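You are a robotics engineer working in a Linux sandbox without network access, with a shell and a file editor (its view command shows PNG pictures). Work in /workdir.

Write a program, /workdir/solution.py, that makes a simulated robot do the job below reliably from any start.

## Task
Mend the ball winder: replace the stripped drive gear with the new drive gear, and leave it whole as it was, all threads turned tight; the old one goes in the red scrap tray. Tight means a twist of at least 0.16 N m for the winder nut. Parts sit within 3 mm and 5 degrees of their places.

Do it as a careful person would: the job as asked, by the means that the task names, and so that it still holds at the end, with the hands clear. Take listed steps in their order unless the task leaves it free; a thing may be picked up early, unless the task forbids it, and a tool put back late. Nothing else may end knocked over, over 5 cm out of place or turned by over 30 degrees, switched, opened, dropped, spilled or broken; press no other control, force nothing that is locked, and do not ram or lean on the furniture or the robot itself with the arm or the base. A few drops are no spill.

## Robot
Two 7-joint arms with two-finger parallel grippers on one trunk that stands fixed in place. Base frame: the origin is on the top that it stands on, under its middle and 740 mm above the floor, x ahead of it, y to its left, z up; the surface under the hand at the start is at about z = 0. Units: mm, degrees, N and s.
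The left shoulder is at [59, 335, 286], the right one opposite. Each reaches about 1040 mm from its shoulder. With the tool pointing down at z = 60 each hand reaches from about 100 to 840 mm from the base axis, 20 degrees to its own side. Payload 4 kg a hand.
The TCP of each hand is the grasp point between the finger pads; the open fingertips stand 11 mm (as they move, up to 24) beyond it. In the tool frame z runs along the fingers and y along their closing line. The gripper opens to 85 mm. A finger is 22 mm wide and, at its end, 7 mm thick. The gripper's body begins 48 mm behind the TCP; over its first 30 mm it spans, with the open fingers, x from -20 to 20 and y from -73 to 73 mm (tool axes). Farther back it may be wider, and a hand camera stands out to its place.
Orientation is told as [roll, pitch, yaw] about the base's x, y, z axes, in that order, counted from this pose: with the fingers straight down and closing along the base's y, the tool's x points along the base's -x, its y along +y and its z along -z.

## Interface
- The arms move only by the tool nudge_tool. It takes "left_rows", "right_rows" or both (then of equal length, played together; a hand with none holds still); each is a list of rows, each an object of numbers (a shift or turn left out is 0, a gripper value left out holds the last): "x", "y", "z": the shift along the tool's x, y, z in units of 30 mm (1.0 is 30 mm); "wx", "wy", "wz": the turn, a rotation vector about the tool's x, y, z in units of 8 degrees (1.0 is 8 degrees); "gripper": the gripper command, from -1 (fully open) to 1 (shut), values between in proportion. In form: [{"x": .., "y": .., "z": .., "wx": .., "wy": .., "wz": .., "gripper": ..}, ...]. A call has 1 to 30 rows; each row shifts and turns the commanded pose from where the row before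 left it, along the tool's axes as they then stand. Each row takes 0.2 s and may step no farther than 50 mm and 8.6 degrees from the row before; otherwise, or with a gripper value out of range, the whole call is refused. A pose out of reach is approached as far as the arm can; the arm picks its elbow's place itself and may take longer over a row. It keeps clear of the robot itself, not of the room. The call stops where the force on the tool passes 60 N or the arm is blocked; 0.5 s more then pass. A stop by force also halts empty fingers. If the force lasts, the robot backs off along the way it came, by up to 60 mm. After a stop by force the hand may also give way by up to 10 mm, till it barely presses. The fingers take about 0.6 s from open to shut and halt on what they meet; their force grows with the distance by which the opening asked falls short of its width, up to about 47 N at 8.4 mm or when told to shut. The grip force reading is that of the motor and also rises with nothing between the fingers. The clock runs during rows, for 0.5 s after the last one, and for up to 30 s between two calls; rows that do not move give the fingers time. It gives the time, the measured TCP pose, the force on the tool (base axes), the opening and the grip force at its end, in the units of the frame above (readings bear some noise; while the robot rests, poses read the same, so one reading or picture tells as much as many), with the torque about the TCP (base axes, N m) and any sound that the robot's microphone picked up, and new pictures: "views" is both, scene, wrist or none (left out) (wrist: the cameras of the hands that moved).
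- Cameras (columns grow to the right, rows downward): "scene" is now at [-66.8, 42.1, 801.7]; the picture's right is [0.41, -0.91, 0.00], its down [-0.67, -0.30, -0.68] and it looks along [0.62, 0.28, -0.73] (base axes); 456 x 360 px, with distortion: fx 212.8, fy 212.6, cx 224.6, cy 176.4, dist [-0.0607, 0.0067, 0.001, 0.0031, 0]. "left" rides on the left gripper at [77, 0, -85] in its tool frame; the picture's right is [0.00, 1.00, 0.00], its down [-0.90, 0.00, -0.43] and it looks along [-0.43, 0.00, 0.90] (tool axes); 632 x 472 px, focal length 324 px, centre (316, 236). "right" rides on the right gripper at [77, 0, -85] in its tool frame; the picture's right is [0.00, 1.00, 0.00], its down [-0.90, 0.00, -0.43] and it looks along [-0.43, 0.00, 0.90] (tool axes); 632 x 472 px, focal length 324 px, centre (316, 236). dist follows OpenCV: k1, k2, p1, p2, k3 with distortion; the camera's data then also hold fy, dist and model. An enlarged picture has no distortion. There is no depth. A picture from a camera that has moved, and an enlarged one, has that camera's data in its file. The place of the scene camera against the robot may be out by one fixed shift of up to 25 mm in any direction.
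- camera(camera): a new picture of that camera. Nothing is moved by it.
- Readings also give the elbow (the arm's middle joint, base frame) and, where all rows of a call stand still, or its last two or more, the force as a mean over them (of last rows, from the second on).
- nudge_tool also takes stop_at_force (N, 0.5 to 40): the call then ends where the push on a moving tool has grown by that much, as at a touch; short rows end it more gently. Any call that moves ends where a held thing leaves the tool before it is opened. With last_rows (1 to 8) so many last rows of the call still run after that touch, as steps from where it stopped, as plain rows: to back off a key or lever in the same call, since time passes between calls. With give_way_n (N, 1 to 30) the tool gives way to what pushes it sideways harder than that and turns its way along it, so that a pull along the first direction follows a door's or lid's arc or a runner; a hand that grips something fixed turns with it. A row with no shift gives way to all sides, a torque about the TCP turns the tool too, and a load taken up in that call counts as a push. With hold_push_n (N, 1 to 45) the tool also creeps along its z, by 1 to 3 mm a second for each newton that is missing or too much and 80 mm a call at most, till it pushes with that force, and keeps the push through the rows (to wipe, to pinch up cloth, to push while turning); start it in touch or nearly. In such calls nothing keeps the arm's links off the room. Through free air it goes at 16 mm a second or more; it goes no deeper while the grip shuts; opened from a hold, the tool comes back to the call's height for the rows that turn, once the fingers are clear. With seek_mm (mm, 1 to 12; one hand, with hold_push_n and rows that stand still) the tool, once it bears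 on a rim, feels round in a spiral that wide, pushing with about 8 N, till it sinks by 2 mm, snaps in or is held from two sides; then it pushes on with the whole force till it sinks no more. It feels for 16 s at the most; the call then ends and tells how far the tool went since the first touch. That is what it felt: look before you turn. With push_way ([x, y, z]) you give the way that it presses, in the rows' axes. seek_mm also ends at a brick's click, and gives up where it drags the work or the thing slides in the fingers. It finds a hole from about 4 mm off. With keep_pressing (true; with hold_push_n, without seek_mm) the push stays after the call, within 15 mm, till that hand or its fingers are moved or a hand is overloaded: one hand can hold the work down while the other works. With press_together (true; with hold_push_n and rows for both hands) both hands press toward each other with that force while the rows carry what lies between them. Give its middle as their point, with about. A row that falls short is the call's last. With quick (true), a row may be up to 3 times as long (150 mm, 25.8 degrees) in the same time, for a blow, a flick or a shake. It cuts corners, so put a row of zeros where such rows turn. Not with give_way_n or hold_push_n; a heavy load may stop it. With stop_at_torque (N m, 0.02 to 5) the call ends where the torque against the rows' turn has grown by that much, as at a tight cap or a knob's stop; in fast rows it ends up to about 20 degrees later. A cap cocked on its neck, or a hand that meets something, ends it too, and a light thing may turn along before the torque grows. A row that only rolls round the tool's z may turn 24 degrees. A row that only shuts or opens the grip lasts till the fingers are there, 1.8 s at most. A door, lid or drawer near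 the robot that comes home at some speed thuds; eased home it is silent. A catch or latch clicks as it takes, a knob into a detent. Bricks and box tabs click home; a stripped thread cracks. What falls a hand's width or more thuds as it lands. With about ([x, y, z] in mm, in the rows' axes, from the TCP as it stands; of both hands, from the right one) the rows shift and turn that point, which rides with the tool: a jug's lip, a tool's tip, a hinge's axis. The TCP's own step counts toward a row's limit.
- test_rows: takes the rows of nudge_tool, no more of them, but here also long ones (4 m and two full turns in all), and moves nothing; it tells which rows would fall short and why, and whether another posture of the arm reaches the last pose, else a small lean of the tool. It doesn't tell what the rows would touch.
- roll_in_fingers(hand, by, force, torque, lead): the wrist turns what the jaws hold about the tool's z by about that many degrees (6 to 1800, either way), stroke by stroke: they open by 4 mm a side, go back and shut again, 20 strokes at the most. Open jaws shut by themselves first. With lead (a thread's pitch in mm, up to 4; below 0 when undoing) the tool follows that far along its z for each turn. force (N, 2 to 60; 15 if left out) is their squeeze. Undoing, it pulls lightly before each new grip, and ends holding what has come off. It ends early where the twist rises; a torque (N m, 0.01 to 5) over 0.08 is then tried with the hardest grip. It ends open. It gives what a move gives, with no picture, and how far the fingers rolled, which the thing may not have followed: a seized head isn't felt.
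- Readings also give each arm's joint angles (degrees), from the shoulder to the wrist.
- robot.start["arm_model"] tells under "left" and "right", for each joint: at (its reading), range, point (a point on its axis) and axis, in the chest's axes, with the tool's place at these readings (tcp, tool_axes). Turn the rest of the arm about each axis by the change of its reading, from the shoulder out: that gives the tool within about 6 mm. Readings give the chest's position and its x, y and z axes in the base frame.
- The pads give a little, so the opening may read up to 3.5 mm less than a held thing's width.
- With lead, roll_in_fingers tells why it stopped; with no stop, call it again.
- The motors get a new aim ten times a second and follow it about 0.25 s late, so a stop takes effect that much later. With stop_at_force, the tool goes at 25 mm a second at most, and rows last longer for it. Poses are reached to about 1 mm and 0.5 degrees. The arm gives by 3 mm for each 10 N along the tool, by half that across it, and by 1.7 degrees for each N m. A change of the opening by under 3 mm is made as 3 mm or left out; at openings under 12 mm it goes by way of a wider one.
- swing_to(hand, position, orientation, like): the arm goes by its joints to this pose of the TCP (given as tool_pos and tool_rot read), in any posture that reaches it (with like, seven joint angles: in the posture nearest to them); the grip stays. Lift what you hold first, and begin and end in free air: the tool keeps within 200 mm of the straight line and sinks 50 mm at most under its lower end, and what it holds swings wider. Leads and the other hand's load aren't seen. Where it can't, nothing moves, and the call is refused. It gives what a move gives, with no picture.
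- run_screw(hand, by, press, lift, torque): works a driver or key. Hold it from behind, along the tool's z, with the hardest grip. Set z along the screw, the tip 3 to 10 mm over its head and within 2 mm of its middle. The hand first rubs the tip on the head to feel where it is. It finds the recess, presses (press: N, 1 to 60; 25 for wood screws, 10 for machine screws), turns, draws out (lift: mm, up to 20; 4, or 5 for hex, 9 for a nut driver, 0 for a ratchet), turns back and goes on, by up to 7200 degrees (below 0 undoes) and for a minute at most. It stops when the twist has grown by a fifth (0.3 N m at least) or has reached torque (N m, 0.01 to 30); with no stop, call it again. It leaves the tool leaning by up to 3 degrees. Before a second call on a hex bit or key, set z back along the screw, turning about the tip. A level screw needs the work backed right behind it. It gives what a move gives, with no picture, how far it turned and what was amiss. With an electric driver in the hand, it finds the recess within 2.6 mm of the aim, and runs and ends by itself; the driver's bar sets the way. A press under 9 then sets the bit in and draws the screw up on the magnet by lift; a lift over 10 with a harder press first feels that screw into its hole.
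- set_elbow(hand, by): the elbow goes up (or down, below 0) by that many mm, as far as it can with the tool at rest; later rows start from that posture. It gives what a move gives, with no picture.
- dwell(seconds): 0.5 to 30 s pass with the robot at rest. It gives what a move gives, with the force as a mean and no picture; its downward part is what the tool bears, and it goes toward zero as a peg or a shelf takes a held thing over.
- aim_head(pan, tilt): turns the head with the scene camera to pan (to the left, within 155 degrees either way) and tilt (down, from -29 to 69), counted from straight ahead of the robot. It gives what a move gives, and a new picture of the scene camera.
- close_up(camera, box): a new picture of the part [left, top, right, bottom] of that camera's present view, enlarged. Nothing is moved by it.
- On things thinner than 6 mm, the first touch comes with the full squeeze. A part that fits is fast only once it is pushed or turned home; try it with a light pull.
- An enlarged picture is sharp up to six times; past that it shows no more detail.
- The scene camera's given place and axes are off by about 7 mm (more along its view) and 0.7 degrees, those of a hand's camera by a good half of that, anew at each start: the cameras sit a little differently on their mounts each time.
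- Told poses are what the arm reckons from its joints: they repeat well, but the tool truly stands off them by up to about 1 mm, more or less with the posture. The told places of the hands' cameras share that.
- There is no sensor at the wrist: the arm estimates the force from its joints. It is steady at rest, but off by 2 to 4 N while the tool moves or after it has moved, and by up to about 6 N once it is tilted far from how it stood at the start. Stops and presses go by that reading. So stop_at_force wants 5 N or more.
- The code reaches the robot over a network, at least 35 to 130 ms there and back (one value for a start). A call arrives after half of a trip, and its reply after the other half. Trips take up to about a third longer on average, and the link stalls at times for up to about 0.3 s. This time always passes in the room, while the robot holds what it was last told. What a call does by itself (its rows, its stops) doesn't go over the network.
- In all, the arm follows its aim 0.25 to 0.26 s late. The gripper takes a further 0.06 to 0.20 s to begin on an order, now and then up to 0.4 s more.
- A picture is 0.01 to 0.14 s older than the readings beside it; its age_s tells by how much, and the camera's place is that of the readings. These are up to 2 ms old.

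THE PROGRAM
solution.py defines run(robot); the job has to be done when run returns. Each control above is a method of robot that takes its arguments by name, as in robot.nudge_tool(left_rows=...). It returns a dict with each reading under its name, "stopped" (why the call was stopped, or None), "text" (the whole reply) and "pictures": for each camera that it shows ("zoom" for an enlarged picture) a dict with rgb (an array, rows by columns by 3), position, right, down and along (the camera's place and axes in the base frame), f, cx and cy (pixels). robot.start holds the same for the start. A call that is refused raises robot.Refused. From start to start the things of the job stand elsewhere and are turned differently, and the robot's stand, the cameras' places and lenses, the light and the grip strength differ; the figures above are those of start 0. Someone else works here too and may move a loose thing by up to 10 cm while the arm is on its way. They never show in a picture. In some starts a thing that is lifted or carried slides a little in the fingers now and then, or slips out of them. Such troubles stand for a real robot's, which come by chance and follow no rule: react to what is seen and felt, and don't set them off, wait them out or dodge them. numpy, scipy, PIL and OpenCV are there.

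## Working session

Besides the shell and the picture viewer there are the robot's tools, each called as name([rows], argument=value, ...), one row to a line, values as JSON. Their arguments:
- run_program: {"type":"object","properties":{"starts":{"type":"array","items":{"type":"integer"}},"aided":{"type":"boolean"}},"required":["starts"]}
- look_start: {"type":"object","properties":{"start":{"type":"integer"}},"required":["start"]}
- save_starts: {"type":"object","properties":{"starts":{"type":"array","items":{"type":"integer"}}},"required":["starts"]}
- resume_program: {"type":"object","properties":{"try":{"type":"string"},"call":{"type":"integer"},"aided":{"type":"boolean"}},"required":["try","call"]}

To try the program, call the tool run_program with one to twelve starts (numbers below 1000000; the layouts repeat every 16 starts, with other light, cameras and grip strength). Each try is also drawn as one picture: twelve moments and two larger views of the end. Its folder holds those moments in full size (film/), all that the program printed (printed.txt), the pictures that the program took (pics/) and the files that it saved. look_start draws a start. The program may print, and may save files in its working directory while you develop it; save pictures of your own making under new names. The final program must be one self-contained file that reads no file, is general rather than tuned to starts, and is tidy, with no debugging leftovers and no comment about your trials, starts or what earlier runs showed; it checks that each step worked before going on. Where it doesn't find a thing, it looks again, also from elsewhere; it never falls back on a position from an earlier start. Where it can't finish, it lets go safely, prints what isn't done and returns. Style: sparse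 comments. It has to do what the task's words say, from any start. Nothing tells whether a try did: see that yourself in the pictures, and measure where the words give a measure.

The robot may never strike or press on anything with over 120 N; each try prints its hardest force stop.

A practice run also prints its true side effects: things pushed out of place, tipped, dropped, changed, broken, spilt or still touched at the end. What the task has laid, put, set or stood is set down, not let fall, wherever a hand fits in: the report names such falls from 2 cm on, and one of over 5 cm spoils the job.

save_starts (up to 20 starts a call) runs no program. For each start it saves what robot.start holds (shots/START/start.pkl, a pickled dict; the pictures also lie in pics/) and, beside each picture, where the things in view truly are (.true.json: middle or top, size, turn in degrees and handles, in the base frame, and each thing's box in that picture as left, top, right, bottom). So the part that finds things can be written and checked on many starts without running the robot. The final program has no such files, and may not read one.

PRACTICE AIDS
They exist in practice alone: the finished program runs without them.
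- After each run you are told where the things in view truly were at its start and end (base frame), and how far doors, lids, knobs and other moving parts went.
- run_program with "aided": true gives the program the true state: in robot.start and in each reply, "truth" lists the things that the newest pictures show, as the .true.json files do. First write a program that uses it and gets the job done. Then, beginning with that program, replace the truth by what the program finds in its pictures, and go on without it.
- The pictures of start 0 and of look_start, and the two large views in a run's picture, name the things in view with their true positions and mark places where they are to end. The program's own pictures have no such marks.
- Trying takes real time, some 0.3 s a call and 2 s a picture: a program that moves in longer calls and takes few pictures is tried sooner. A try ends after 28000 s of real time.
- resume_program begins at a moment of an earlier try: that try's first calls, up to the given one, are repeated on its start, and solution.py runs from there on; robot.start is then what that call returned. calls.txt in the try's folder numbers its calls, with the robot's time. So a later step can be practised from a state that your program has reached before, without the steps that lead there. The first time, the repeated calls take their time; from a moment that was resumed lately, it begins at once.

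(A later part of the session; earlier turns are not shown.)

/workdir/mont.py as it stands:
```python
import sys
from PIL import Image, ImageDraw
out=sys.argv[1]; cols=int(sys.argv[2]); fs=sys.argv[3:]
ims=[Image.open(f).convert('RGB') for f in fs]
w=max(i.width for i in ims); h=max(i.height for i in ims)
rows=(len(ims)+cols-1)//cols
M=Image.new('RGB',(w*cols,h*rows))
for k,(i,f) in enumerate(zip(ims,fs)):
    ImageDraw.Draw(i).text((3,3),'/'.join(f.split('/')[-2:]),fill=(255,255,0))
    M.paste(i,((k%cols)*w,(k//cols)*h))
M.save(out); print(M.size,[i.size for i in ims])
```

```bash
cd /workdir && ls runs/020_start5 | head -80; cat runs/020_start5/printed.txt | head -150
```

```text
L001.jpg
L001.pkl
L002.jpg
L002.pkl
L003.jpg
L003.pkl
L004.jpg
L004.pkl
L005.jpg
L005.pkl
L006.jpg
L006.pkl
L007.jpg
L007.pkl
L008.jpg
L008.pkl
L009.jpg
L009.pkl
L010.jpg
L010.pkl
L011.jpg
L011.pkl
L012.jpg
L012.pkl
L013.jpg
L013.pkl
L014.jpg
L014.pkl
L015.jpg
L015.pkl
L016.jpg
L016.pkl
L017.jpg
L017.pkl
L018.jpg
L018.pkl
L019.jpg
L019.pkl
L020.jpg
L020.pkl
L021.jpg
L021.pkl
L022.jpg
L022.pkl
L023.jpg
L023.pkl
L024.jpg
L024.pkl
L025.jpg
L025.pkl
L026.jpg
L026.pkl
L027.jpg
L027.pkl
L028.jpg
L028.pkl
L029.jpg
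L029.pkl
L030.jpg
L030.pkl
L031.jpg
L031.pkl
L032.jpg
L032.pkl
L033.jpg
L033.pkl
L034.jpg
L034.pkl
L035.jpg
L035.pkl
L036.jpg
L036.pkl
L037.jpg
L037.pkl
L038.jpg
L038.pkl
L039.jpg
L039.pkl
L040.jpg
L040.pkl
   7.7 LOOK L1 [659.8 493.2 343.2] roll -0 slack 112 cpu 0.3
   7.7    find_winder True 0.58
   7.7    calibrate 1 [-0.   -0.23  8.68 -0.1  -0.04 -0.  ] [695.66 455.15  12.54   0.     0.    45.21]
   7.7    mat [ 0.05 -0.1   4.73]
  13.8 LOOK L2 [ -1.75  81.47 208.86] roll 118 slack 139 cpu 1.3
  13.8    calibrate 2 [ 1.73  3.1  10.49 -0.12 -0.02  0.09] [692.45 452.41  11.58   0.     0.    45.12]
  20.8 LOOK L3 [  1.51 101.21 198.02] roll -64 slack 167 cpu 1.6
  20.8    calibrate 3 [ 2.36  2.42 11.25 -0.18 -0.08  0.13] [692.93 452.33  10.76   0.     0.    45.07]
  25.3 LOOK L4 [-59.16   0.92 217.74] roll 38 slack 167 cpu 1.9
  25.3    calibrate 4 [ 2.43  2.44 11.33 -0.16 -0.09  0.13] [692.97 452.31  10.67   0.     0.    45.04]
  25.3    calibrate 4 [ 2.42  2.46 11.33 -0.16 -0.09  0.13] [692.97 452.31  10.66   0.     0.    45.04]
  25.3    mat [ 0.05 -0.1   4.66]
  27.1 LOOK L5 [-59.24   1.01 217.84] roll 38 slack 167 cpu 2.5
  27.1    winder True 0.61 1113 [-0.05  0.02  0.   -0.01  0.01 -0.04]
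  27.1    conv crank True score 0.80 seen 122 paint 0.82 share 0.81 [-30.29  -0.01  54.17  -0.24  -1.08   0.2 ]
  27.1    conv bobbin True score 0.69 seen 264 paint 0.95 share 1.00 [70.15 -0.13 53.87 -0.16 -0.05 -0.16]
  27.1 FIND scrap tray
  30.9 LOOK L6 [-257.23   98.53  277.94] roll 0 slack 306 cpu 3.3
  30.9    conv scrap tray True score 0.74 seen 334 paint 0.96 share 1.00 [-289.85    0.82    0.52   -0.01   -0.02    0.01]
  30.9    search scrap tray True ERR [0.26 0.84 0.19] yaw 0.0 tilt 0
  30.9 FIND new drive gear
  35.8 LOOK L7 [166.18  92.41 272.94] roll -0 slack 34 cpu 3.5
  35.8    conv new drive gear True score 0.74 seen 366 paint 0.97 share 1.00 [239.04 100.36   0.99  -0.03  -0.01 -46.83]
  35.8    search new drive gear True ERR [-0.55 -0.32  0.66] yaw -41.8 tilt 0
  35.8 TAKE_OFF bobbin
  35.8 PICK bobbin
  38.1    plan bobbin lean 25 rolls 1 -11 end [100. 150.   0.   0.   0.   0.]
  40.9 LOOK L8 [ 63.73   3.96 156.84] roll 1 slack 145 cpu 3.9
  40.9    winder True 0.69 1962 [-0.01 -0.16 -0.15 -0.03 -0.    0.  ]
  40.9    conv bobbin True score 0.73 seen 1087 paint 0.91 share 1.00 [70.03 -0.12 53.96 -0.03 -0.04  0.04]
  40.9    measure bobbin True [70.03 -0.12 53.96 -0.03 -0.04  0.04] ERR [ 0.2  -0.51 -0.88] yaw 0.1 tilt 0
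  43.3       moved True to z 123.5 err [-0.36 -0.6   0.44] 0.37 F [0.2, -0.9, 0.7]
  44.3       moved True to z 117.5 err [0.74 0.2  0.64] 0.22 F [0.3, -0.7, 1.0]
  47.9       moved True to z 155.9 err [-0.4 -0.5  0. ] 0.10 F [-0.6, 0.6, -2.4]
  47.9 PARK bobbin
  52.1 LOOK L9 [ 94.46 153.77  77.64] roll -11 slack 195 cpu 4.3
  52.1    held bobbin True 0.70 change [-0.05  0.07  0.01] [ 0.21  0.3  -0.24] ERR [-0.65 -0.23  0.03] yaw 0.1 tilt 0
  54.3    lower gap 0.2 F [-1.8, -1.2, 2.2] lateral [0.19 0.51]
  54.3    release width 36.8
  58.5 LOOK L10 [ 94.53 153.56 105.34] roll -11 slack 188 cpu 4.4
  58.5    conv bobbin True score 0.68 seen 1083 paint 0.90 share 1.00 [100.15 150.46   0.31   0.    -0.01   0.08]
  58.5    measure bobbin True [100.15 150.46   0.31   0.    -0.01   0.08] ERR [-0.18 -0.55 -0.53] yaw 0.1 tilt 0
  58.5 TAKE_OFF nut
  61.6 LOOK L11 [-30.96   0.85 129.64] roll 36 slack 93 cpu 4.6
  61.6    winder True 0.59 2039 [-0.35  0.05 -0.03  0.   -0.02 -0.09]
  61.6    conv nut True score 0.69 seen 387 paint 0.58 share 1.00 [-30.16   0.06  67.13   0.05  -0.15   0.16]
  61.6    nut height 0.17
  61.6 SPIN -22
  64.8       moved True to z 100.1 err [ 0.65  0.11 -0.42] 0.23 F [-0.8, 0.1, 0.5]
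  65.8       moved True to z 94.1 err [-0.05 -0.09  0.38] 0.23 F [-0.1, -0.6, 0.7]
 173.4 LOOK L12 [-29.62   0.78 129.44] roll 36 slack 92 cpu 5.1
 173.4    winder True 0.50 1903 [-0.79  0.28 -0.08  0.   -0.04 -0.02]
 173.4    conv nut True score 0.71 seen 393 paint 0.60 share 1.00 [-30.69  -0.    72.92   0.23  -0.34   0.23]
 173.4    nut height 6.02
 173.4 PICK nut
 174.8    plan nut lean 0 rolls 6 -4 end [-35. 120.   0.   0.   0.   0.]
 178.0 LOOK L13 [-30.47  -1.06 140.54] roll 7 slack 89 cpu 5.5
 178.0    winder True 0.62 2269 [-0.64  0.09  0.32 -0.05 -0.06 -0.  ]
 178.0    conv nut True score 0.80 seen 384 paint 0.34 share 1.00 [-30.72  -0.09  73.43   0.02   0.29   0.25]
 178.0    measure nut True [-30.72  -0.09  73.43   0.02   0.29   0.25] ERR [-0.08 -0.58 -0.4 ] yaw 19.3 tilt 0
 180.4       moved True to z 106.4 err [-0.63 -0.09 -0.63] 0.51 F [-0.1, -0.6, 0.2]
 181.4       moved True to z 100.4 err [-0.43 -0.29  0.67] 0.31 F [0.1, 0.3, 0.1]
 183.5       moved True to z 115.8 err [ 0.9  -0.5   0.21] 0.00 F [0.1, 0.6, -2.1]
 183.5 PARK nut
 187.9 LOOK L14 [-35.11 120.92  41.54] roll -4 slack 174 cpu 5.8
 187.9    held nut True 0.57 change [ 0.19  0.26 -0.  ] [-0.86 -0.01  0.8 ] ERR [-0.84  0.5  -0.61] yaw 18.9 tilt 0
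 190.2    lower gap -0.7 F [0.6, 0.4, -0.1] lateral [0.29 0.08]
 190.2    release width 27.2
 194.5 LOOK L15 [-34.48 119.86  68.94] roll -4 slack 167 cpu 6.1
 194.5    conv nut True score 0.71 seen 384 paint 0.41 share 1.00 [-34.6  119.33   0.34   0.     0.01  -0.15]
 194.5    measure nut True [-34.6  119.33   0.34   0.     0.01  -0.15] ERR [ 0.16  0.04 -0.5 ] yaw 17.9 tilt 0
 194.5 TAKE_OFF crank
 194.5 PICK crank
 196.0    plan crank lean 0 rolls 37 19 end [ -5. 190.   0.   0.   0.   0.]
 199.2 LOOK L16 [-45.88   0.08 121.44] roll 37 slack 108 cpu 6.3
 199.2    winder True 0.61 2039 [-0.92  0.22  0.03 -0.01 -0.04 -0.04]
 199.2    conv crank True score 0.78 seen 569 paint 0.71 share 0.98 [-30.85   0.25  54.19  -0.06  -1.88   0.08]
 199.2    measure crank True [-30.85   0.25  54.19  -0.06  -1.88   0.08] ERR [-0.36 -0.28 -0.88] yaw 0.1 tilt 2
 200.4       moved True to z 121.4 err [ 0.39  0.25 -0.1 ] 0.23 F [0.5, 0.3, -0.9]
 202.8       moved True to z 85.4 err [-0.21 -0.25 -0.99] 0.28 F [0.7, -0.3, -0.2]
 203.8       moved True to z 79.4 err [-0.21  0.05  0.81] 0.14 F [0.3, 0.1, 0.4]
 207.4       moved True to z 114.1 err [ 0.6   0.2  -0.24] 0.00 F [-0.7, 0.1, -2.6]
 207.4 PARK crank
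 212.1 LOOK L17 [-20.35 190.34  39.44] roll 19 slack 190 cpu 6.6
 212.1    held crank True 0.73 change [ 0.1  -0.23 -0.01] [-0.47  0.05  0.71] ERR [-0.7  -0.43 -1.1 ] yaw -0.1 tilt 1
 214.2    lower gap -0.4 F [0.2, -0.1, 1.2] lateral [ 0.43 -0.41]
 214.2    release width 30.0
 218.6 LOOK L18 [-19.5  189.5   68.24] roll 19 slack 184 cpu 6.7
 218.6    conv crank True score 0.85 seen 566 paint 0.79 share 1.00 [ -3.86 189.57  -0.27   0.     0.03   0.53]
 218.6    measure crank True [ -3.86 189.57  -0.27   0.     0.03   0.53] ERR [-0.33  0.08 -0.6 ] yaw 0.6 tilt 0
 218.6 TAKE_OFF bridge
 218.6 PICK bridge
 219.9    plan bridge lean 0 rolls 35 37 end [-245.  150.    0.    0.    0.    0.]
 223.3 LOOK L19 [ -1.76   0.47 105.04] roll 34 slack 75 cpu 6.9
 223.3    winder True 0.64 1186 [-0.46  0.33 -0.15 -0.02  0.02 -0.04]
 223.3    conv bridge True score 0.85 seen 380 paint 0.91 share 0.76 [-0.45  0.41 39.92 -0.04  0.01 -0.04]
 223.3    measure bridge True [-0.45  0.41 39.92 -0.04  0.01 -0.04] ERR [-0.25  0.65 -0.42] yaw -0.0 tilt 0
 225.5       moved True to z 70.3 err [-0.26  0.1  -0.31] 0.24 F [0.5, 0.2, 0.8]
 226.5       moved True to z 64.3 err [0.44 0.2  0.79] 0.32 F [-0.5, -0.3, 1.8]
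 231.7       moved True to z 117.4 err [ 0.    0.4  -2.34] 0.00 F [0.8, -0.3, -2.2]
 231.7 PARK bridge
 237.4 LOOK L20 [-244.89  150.14   39.94] roll 37 slack 368 cpu 7.1
 237.4    held bridge True 0.67 change [-0.24 -0.05  0.01] [-0.22  0.23 -0.44] ERR [-0.81  0.08 -0.48] yaw -0.0 tilt 0
 239.7    lower gap 0.3 F [0.5, 0.3, 2.5] lateral [-0.07 -0.17]
 239.7    release width 42.0
 244.3 LOOK L21 [-244.75  150.28   65.94] roll 37 slack 362 cpu 7.2
 244.3    conv bridge True score 0.71 seen 384 paint 0.88 share 0.87 [-245.15  150.1    -0.39   -0.01    0.17    0.01]
 244.3    measure bridge True [-245.15  150.1    -0.39   -0.01    0.17    0.01] ERR [-0.39  0.25 -0.73] yaw 0.0 tilt 0
 244.3 PICK stripped drive gear
 245.4    plan stripped drive gear lean 0 rolls -9 11 end [-289.85    0.82    4.      0.      0.      0.01]
 248.7 LOOK L22 [-30.61  -0.5   96.44] roll -8 slack 99 cpu 7.4
 248.7    winder True 0.64 1280 [-0.6   0.06  0.04 -0.05 -0.04 -0.  ]
 248.7    conv stripped drive gear True score 0.70 seen 639 paint 0.84 share 0.88 [-30.45   0.02  19.84  -0.1   -0.06  -0.02]
 248.7    measure stripped drive gear True [-30.45   0.02  19.84  -0.1   -0.06  -0.02] ERR [-0.57  0.27 -0.49] yaw 0.0 tilt 0
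 251.0       moved True to z 62.5 err [ 0.72  0.5  -0.06] 0.33 F [0.6, 0.6, 1.8]
 252.0       moved True to z 56.5 err [-0.28 -0.8   0.74] 0.32 F [-0.1, -0.2, 1.6]
 256.8       moved True to z 129.4 err [-0.5 -0.5 -0.5] 0.00 F [0.2, 0.5, -5.2]
 256.8 DISCARD stripped drive gear
 262.2 LOOK L23 [-290.68   -0.02   67.54] roll 11 slack 286 cpu 7.7
 262.2    held stripped drive gear True 0.76 change [ 0.08 -0.11  0.  ] [ 0.    0.13 -0.52] ERR [-0.94  0.27 -0.67] yaw 0.0 tilt 0
 262.2    conv scrap tray True score 0.67 seen 485 paint 0.65 share 0.30 [-290.14    0.33   -0.22    0.12   -0.07    0.07]
 262.2    measure scrap tray True [-290.14    0.33   -0.22    0.12   -0.07    0.07] ERR [-0.04  0.32 -0.56] yaw 0.1 tilt 0
 265.2    lower gap 0.2 F [-0.3, 0.4, -1.3] lateral [0.02 0.01]
 265.2    release width 24.0
 269.4 LOOK L24 [-290.4     1.4    82.54] roll 11 slack 283 cpu 7.8
 269.4    conv stripped drive gear True score 0.76 seen 645 paint 0.85 share 0.88 [-289.7     0.24    4.02   -0.02   -0.03   -0.01]
 269.4    measure stripped drive gear True [-289.7     0.24    4.02   -0.02   -0.03   -0.01] ERR [-0.3  -0.44 -0.32] yaw 0.0 tilt 0
 269.4 PUT_ON new drive gear
 269.4 PICK new drive gear
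 270.4    plan new drive gear lean 35 rolls 17 -9 end [-30.62   0.08  20.02  -0.01  -0.07 -89.75]
 275.8 LOOK L25 [228.62 101.06  77.54] roll 18 slack 93 cpu 8.1
 275.8    conv new drive gear True score 0.65 seen 1020 paint 0.90 share 0.76 [238.86 100.57   0.29  -0.03  -0.08 -46.85]
 275.8    square [18 15 12  8  6  6  6  6  7 10 12 16 21 22 64]
 275.8    measure new drive gear True [238.86 100.57   0.29  -0.06  -0.06  -4.85] ERR [-0.04 -0.81 -0.05] yaw 0.2 tilt 0
 275.8    plan new drive gear lean 35 rolls -16 7 end [-30.62   0.08  20.02  -0.05  -0.04   0.25]
 279.5 LOOK L26 [230.33 107.14  78.94] roll -16 slack 97 cpu 8.5
 279.5    conv new drive gear True score 0.76 seen 1018 paint 0.68 share 0.76 [238.93 100.87   0.04  -0.09  -0.09  -4.82]
 279.5    square [11  9 10 13 14 17 21 61 18 18 15 13 10 11  8]
 279.5    measure new drive gear True [238.93 100.87   0.04  -0.09  -0.09  -4.82] ERR [ 0.01 -0.5  -0.29] yaw 0.2 tilt 0
 282.7       moved True to z 44.6 err [ 0.22 -1.01  0.42] 0.09 F [-0.1, -0.6, -0.1]
 283.7       moved True to z 38.6 err [-0.18  1.39  0.12] 0.09 F [0.6, -0.4, 1.4]
 286.0       moved True to z 50.3 err [-0.3  0.5  0.4] 0.09 F [0.7, 0.3, -3.9]
 286.0 INSTALL new drive gear
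 292.5 LOOK L27 [-39.44   5.66 134.54] roll 6 slack 286 cpu 8.9
 292.5    square [ 7  9  8 11 16 19 21 69 21 19 15  9  9  9 10]
 292.5    held new drive gear True 0.71 change [-0.08 -0.11  0.12] [-0.06  0.11  0.1 ] ERR [-0.05 -0.19 -0.27] yaw -0.2 tilt 0
 292.5    winder True 0.65 285 [-0.28  0.14 -0.43 -0.03  0.02 -0.03]
 294.1       moved True to z 124.5 err [ 0.17  0.77 -0.68] 0.15 F [0.5, 0.1, -0.3]
 295.0       moved True to z 121.0 err [ 0.67 -0.03  0.22] 0.41 F [0.5, 0.2, -0.8]
 296.8    lower gap -1.0 F [0.0, -0.1, -0.8] lateral [-0.44  0.09]
```

```bash
cd /workdir && sed -n 150,300p runs/020_start5/printed.txt; python3 mont.py /tmp/m.png 2 runs/020_start5/L001.jpg runs/020_start5/L007.jpg runs/020_start5/L021.jpg runs/020_start5/L024.jpg
```

```text
 296.8    lower gap -1.0 F [0.0, -0.1, -0.8] lateral [-0.44  0.09]
 301.2    lower gap 0.3 F [0.5, 1.9, 1.5] lateral [-0.24 -0.08]
 301.2    release width 23.2
 306.2 LOOK L28 [-39.94   5.31  98.64] roll 7 slack 295 cpu 9.2
 306.2    winder True 0.67 1754 [-0.7   0.09 -0.01 -0.01 -0.01 -0.11]
 306.2    conv new drive gear True score 0.75 seen 1010 paint 0.66 share 0.75 [-30.72   0.07  19.94  -0.05  -0.04  -0.03]
 306.2    square [ 9  9  8 13 16 20 18 66 19 18 13 11  7  7  8]
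 306.2    measure new drive gear True [-30.72   0.07  19.94  -0.05  -0.04  -0.03] ERR [-0.13 -0.41 -0.39] yaw 0.0 tilt 0
 306.2 PUT_ON bridge
 306.2 PICK bridge
 307.9    plan bridge lean 0 rolls 37 34 end [-0.71  0.09 39.99 -0.01 -0.01 -0.11]
 311.0 LOOK L29 [-244.96  150.35   64.44] roll 37 slack 361 cpu 9.6
 311.0    conv bridge True score 0.74 seen 387 paint 0.88 share 0.87 [-245.26  149.99   -0.39   -0.02    0.24   -0.03]
 311.0    measure bridge True [-245.26  149.99   -0.39   -0.02    0.24   -0.03] ERR [-0.49  0.13 -0.73] yaw 0.0 tilt 0
 313.3       moved True to z 30.0 err [-0.51 -0.01  0.2 ] 0.13 F [-0.1, 0.4, 0.5]
 314.3       moved True to z 24.0 err [ 0.49  0.09 -0.4 ] 0.10 F [-0.3, 0.1, 0.8]
 316.9       moved True to z 35.6 err [0.3 0.2 0.3] 0.14 F [-0.5, 0.8, -3.3]
 316.9 INSTALL bridge
 322.4 LOOK L30 [ -0.48  -0.52 118.74] roll 34 slack 71 cpu 9.8
 322.4    held bridge True 0.76 change [-0.05  0.14 -0.02] [ 0.08  0.08 -0.32] ERR [-0.72 -0.39 -0.3 ] yaw 0.5 tilt 0
 322.4    winder True 0.87 330 [-0.86  0.29 -0.06 -0.01  0.05 -0.07]
 325.8       moved True to z 83.1 err [-0.09 -0.51  1.2 ] 0.24 F [-0.6, 0.2, -1.7]
 326.7       moved True to z 79.6 err [-0.39  0.19 -1.  ] 0.53 F [-1.0, 0.3, -1.1]
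 328.3    lower gap -1.3 F [-0.1, 0.6, -1.6] lateral [ 0.38 -0.02]
 329.9    lower gap 0.2 F [0.2, -0.6, -0.2] lateral [-0.09 -0.3 ]
 329.9    release width 42.0
 335.1 LOOK L31 [ -0.7   -0.17 104.14] roll 35 slack 74 cpu 9.9
 335.1    winder True 0.75 1182 [-0.79  0.1  -0.13  0.    0.03  0.05]
 335.1    conv bridge True score 0.81 seen 382 paint 0.93 share 0.81 [-0.89  0.04 39.75 -0.14  0.1   0.08]
 335.1    measure bridge True [-0.89  0.04 39.75 -0.14  0.1   0.08] ERR [ 0.03 -0.42 -0.59] yaw 0.1 tilt 0
 335.1 PUT_ON crank
 335.1 PICK crank
 337.1    plan crank lean 0 rolls 20 37 end [-30.76   0.08  53.89   0.     0.03   0.13]
 339.8 LOOK L32 [-18.02 190.13  65.64] roll 19 slack 182 cpu 10.1
 339.8    conv crank True score 0.85 seen 568 paint 0.77 share 1.00 [ -4.16 189.44  -0.28   0.01   0.07   0.49]
 339.8    measure crank True [ -4.16 189.44  -0.28   0.01   0.07   0.49] ERR [-0.62 -0.04 -0.59] yaw 0.5 tilt 0
 342.0       moved True to z 31.5 err [-0.8  -0.23 -0.45] 0.33 F [0.2, 0.3, 0.3]
 343.0       moved True to z 25.5 err [ 0.1   0.07 -0.25] 0.21 F [0.0, 0.3, 1.4]
 345.5       moved True to z 37.5 err [1.  0.6 0.6] 0.10 F [0.4, -0.4, -2.0]
 345.5 INSTALL crank
 349.8 LOOK L33 [-45.31  -0.2  116.64] roll 37 slack 106 cpu 10.3
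 349.8    held crank True 0.66 change [ 0.08 -0.82  0.02] [-0.77  0.08  1.08] ERR [-0.57 -0.13 -1.26] yaw 0.5 tilt 0
 349.8    winder True 0.75 1314 [-0.68  0.29  0.06  0.04  0.   -0.1 ]
 351.6       moved True to z 116.6 err [-0.36  0.15  0.1 ] 0.45 F [1.0, 0.3, -0.7]
 353.1       moved True to z 98.2 err [ 0.34 -0.35 -0.29] 0.26 F [-0.4, -1.3, 1.1]
 353.9       moved True to z 94.7 err [-0.66 -0.45 -0.49] 0.40 F [-0.7, -0.3, 1.4]
 355.5    lower gap 2.8 F [-2.1, -0.6, 5.1] lateral [ 1.25 -0.56]
 357.7 LOOK L34 [-43.9    0.08  99.14] roll 37 slack 115 cpu 11.2
 357.7    held crank True 0.65 change [0.12 0.18 0.1 ] [ 0.16  0.02 -0.21] ERR [-0.42  0.16 -1.73] yaw -0.1 tilt 1
 357.7    winder True 0.80 1314 [-0.63  0.2  -0.16  0.03  0.01 -0.1 ]
 359.2       moved True to z 97.8 err [-0.16 -0.03  0.1 ] 0.23 F [0.8, -0.6, -0.5]
 359.9       moved True to z 94.3 err [-0.06  0.27  0.  ] 0.37 F [0.4, -0.7, -0.7]
 361.7    lower gap -1.2 F [0.4, -0.4, -0.4] lateral [-0.33 -0.34]
 363.3    lower gap -0.6 F [-1.4, 0.0, -0.3] lateral [-0.12  0.2 ]
 363.3    release width 30.0
 367.7 LOOK L35 [-44.47   0.22 120.94] roll 37 slack 109 cpu 11.4
 367.7    winder True 0.70 2015 [-0.39  0.   -0.12  0.01 -0.03 -0.04]
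 367.7    conv crank True score 0.74 seen 568 paint 0.80 share 0.98 [-30.32   0.22  53.88  -0.04  -1.91   0.44]
 367.7    measure crank True [-30.32   0.22  53.88  -0.04  -1.91   0.44] ERR [ 0.16 -0.45 -1.2 ] yaw 0.5 tilt 2
 367.7 PUT_ON nut
 367.7 PICK nut
 369.4    plan nut lean 0 rolls -4 6 end [-30.43   0.02  73.26   0.01  -0.03   0.21]
 373.0 LOOK L36 [-35.25 119.93  67.74] roll -3 slack 171 cpu 11.8
 373.0    conv nut True score 0.71 seen 383 paint 0.42 share 1.00 [-34.67 119.43   0.4    0.     0.03  -0.15]
 373.0    measure nut True [-34.67 119.43   0.4    0.     0.03  -0.15] ERR [ 0.09  0.14 -0.43] yaw 17.9 tilt 0
 375.2       moved True to z 33.3 err [-0.37 -0.37 -0.5 ] 0.12 F [0.7, 0.0, 0.5]
 376.2       moved True to z 27.3 err [-0.17 -0.37  0.5 ] 0.12 F [0.3, 0.0, 0.1]
 378.9       moved True to z 39.9 err [ 0.5 -0.1 -0.3] 0.10 F [0.2, -0.6, -2.9]
 378.9 INSTALL nut
 383.1 LOOK L37 [-30.18   0.78 118.94] roll 6 slack 95 cpu 12.0
 383.1    held nut True 0.64 change [ 0.05 -0.4   0.  ] [-0.61  0.1   0.8 ] ERR [-1.41  0.41 -1.24] yaw 17.4 tilt 0
 383.1    winder True 0.68 1914 [-0.62  0.22  0.02 -0.03 -0.01  0.03]
 385.0       moved True to z 114.9 err [ 0.21 -0.06  0.27] 0.17 F [-0.9, -0.7, -0.3]
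 385.8       moved True to z 111.4 err [-0.69 -0.16 -0.83] 0.10 F [-0.9, -0.1, -0.5]
 387.3    lower gap 2.6 F [-2.7, -0.2, 4.9] lateral [0.25 0.04]
 389.6 LOOK L38 [-29.33  -0.21 116.74] roll 6 slack 96 cpu 12.7
 389.6    held nut True 0.62 change [ 0.01 -0.06  0.01] [-0.03  0.01  0.01] ERR [-1.19  0.07 -0.44] yaw 18.0 tilt 0
 389.6    winder True 0.68 1905 [-0.29  0.04  0.12 -0.04 -0.03 -0.  ]
 390.9       moved True to z 115.0 err [ 0.2  -0.07  0.48] 0.21 F [-0.6, 1.0, -1.8]
 391.7       moved True to z 111.5 err [-0.8   0.13 -0.62] 0.11 F [0.2, 1.5, -0.9]
 393.3    lower gap 3.0 F [-0.3, 1.4, 4.7] lateral [ 0.55 -0.21]
 395.5 LOOK L39 [-30.25   0.14 115.14] roll 6 slack 98 cpu 13.0
 395.5    held nut True 0.62 change [ 0.02 -0.07  0.01] [-0.05 -0.01  0.02] ERR [-0.65  0.44 -1.06] yaw 17.4 tilt 1
 395.5    winder True 0.68 1910 [-0.54  0.37  0.2   0.   -0.02  0.04]
 396.7       moved True to z 111.6 err [ 0.42 -0.49  0.07] 0.10 F [-0.5, 0.1, 0.2]
 398.5    lower gap 3.1 F [-1.7, -0.9, 6.2] lateral [ 0.59 -0.03]
 400.8 LOOK L40 [-28.98   0.42 115.14] roll 6 slack 98 cpu 13.3
 400.8    held nut True 0.62 change [-0.01  0.05 -0.  ] [ 0.01 -0.01  0.02] ERR [-0.75  0.72 -1.08] yaw 17.9 tilt 1
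 400.8    winder True 0.68 1923 [-0.28  0.23  0.03 -0.01 -0.03  0.04]
 402.0       moved True to z 115.1 err [-0.24  0.16  0.9 ] 0.09 F [0.6, 0.5, -1.1]
 402.8       moved True to z 114.9 err [-0.34  0.16 -0.57] 0.09 F [0.4, 0.4, -0.5]
 403.5       moved True to z 111.4 err [ 0.46 -0.64 -0.27] 0.10 F [0.3, 0.7, 0.0]
 405.1    lower gap -0.9 F [-0.2, -0.3, 0.2] lateral [-0.02  0.57]
 406.3    lower gap -1.1 F [-0.5, -0.2, -0.6] lateral [0.15 0.29]
 406.3    release width 27.2
 410.5 LOOK L41 [-30.89  -0.07 142.94] roll 6 slack 89 cpu 13.6
 410.5    winder True 0.61 2311 [-0.43  0.18 -0.06  0.01  0.04  0.05]
 410.5    conv nut True score 0.75 seen 383 paint 0.34 share 1.00 [-30.74   0.06  73.37   0.01   0.39   0.3 ]
 410.5    measure nut True [-30.74   0.06  73.37   0.01   0.39   0.3 ] ERR [-0.08 -0.44 -0.47] yaw 17.3 tilt 0
 414.0 LOOK L42 [-30.61  -0.21 137.14] roll 37 slack 91 cpu 13.9
 414.0    winder True 0.70 2071 [-0.24  0.15 -0.16  0.04  0.04 -0.05]
 414.0    conv nut True score 0.67 seen 386 paint 0.57 share 1.00 [-30.25   0.07  73.2    0.16  -0.36   0.2 ]
 414.0    nut height 6.35
 414.0 SPIN 18
 417.4       moved True to z 106.1 err [-0.25 -0.14 -0.3 ] 0.10 F [-0.2, -0.2, -0.4]
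 418.4       moved True to z 100.1 err [-0.05  0.06  0.2 ] 0.14 F [-0.7, 0.6, -0.7]
 504.2 LOOK L43 [-30.25   0.14 135.54] roll 36 slack 90 cpu 14.3
 504.2    winder True 0.60 2045 [-0.08  0.23 -0.04  0.05 -0.01 -0.03]
 504.2    conv nut True score 0.63 seen 380 paint 0.56 share 1.00 [-30.1    0.17  67.2    0.1   -0.41   0.22]
 504.2    nut height 0.25
 507.7       moved True to z 100.1 err [ 0.42 -0.95 -0.2 ] 0.21 F [0.4, 0.0, 0.9]
 508.6       moved True to z 94.1 err [ 0.02 -0.25  0.7 ] 0.60 F [0.8, -0.5, 0.1]
 522.8    STOP the twist at the wrist rose to the torque asked for  F [-0.7, 0.2, -0.4] g 41.5 37.0 []
 534.2    STOP the twist at the wrist rose to the torque asked for  F [-0.1, 0.2, -0.1] g 41.5 1.0 []
 538.2 LOOK L44 [-29.26   0.42 129.94] roll 37 slack 92 cpu 14.7
 538.2    winder True 0.71 1968 [-0.03  0.12 -0.05  0.03 -0.01 -0.03]
 538.2    conv nut True score 0.64 seen 387 paint 0.57 share 1.00 [-30.1    0.09  67.07   0.04  -0.38   0.22]
 538.2    nut height 0.12
 538.2 PUT_ON bobbin
 538.2 PICK bobbin
 539.7    plan bobbin lean 25 rolls -11 1 end [69.96  0.06 53.96  0.03 -0.01 -0.14]
 542.6 LOOK L45 [ 92.9  154.62 105.14] roll -11 slack 192 cpu 15.1
 542.6    conv bobbin True score 0.68 seen 1121 paint 0.90 share 1.00 [100.29 150.46   0.36  -0.01  -0.04   0.02]
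 542.6    measure bobbin True [100.29 150.46   0.36  -0.01  -0.04   0.02] ERR [-0.06 -0.54 -0.48] yaw 0.1 tilt 0
 545.1       moved True to z 69.9 err [-0.61 -0.4  -1.36] 0.24 F [0.9, 0.4, 1.1]
 545.9       moved True to z 63.9 err [-0.11 -0.2   1.04] 0.29 F [1.0, 0.2, 1.1]
 548.0       moved True to z 77.1 err [ 0.4 -0.1 -0.3] 0.00 F [0.4, 0.2, -2.2]
 548.0 INSTALL bobbin
 552.1 LOOK L46 [ 63.16   5.09 160.04] roll 1 slack 146 cpu 15.3
 552.1    held bobbin True 0.69 change [-0.05 -0.05  0.04] [-0.21  0.25  0.12] ERR [-0.8  -0.12 -0.78] yaw 0.5 tilt 0
 552.1    winder True 0.74 738 [-0.17 -0.23 -0.1  -0.01  0.   -0.07]
 553.5       moved True to z 155.4 err [ 0.67 -0.16 -0.12] 0.15 F [0.1, -0.1, -0.8]
 554.3       moved True to z 151.9 err [-0.93 -0.76 -1.12] 0.19 F [1.1, -0.3, -0.4]
 556.0    lower gap -0.4 F [0.1, 0.5, -1.1] lateral [ 0.34 -0.05]
 558.6    lower gap 0.3 F [-0.2, -0.7, 1.6] lateral [0.17 0.61]
 558.6    release width 36.8
 563.0 LOOK L47 [ 63.87   4.67 160.24] roll 2 slack 147 cpu 15.6
 563.0    winder True 0.69 1982 [ 0.09 -0.13 -0.19 -0.13  0.02  0.01]
 563.0    conv bobbin True score 0.71 seen 1124 paint 0.92 share 1.00 [70.17  0.16 53.89 -0.07 -0.06 -0.01]
 563.0    measure bobbin True [70.17  0.16 53.89 -0.07 -0.06 -0.01] ERR [ 0.33 -0.21 -0.94] yaw 0.0 tilt 0
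The winder is mended.
(1264, 944) [(632, 472), (632, 472), (632, 472), (632, 472)]
```

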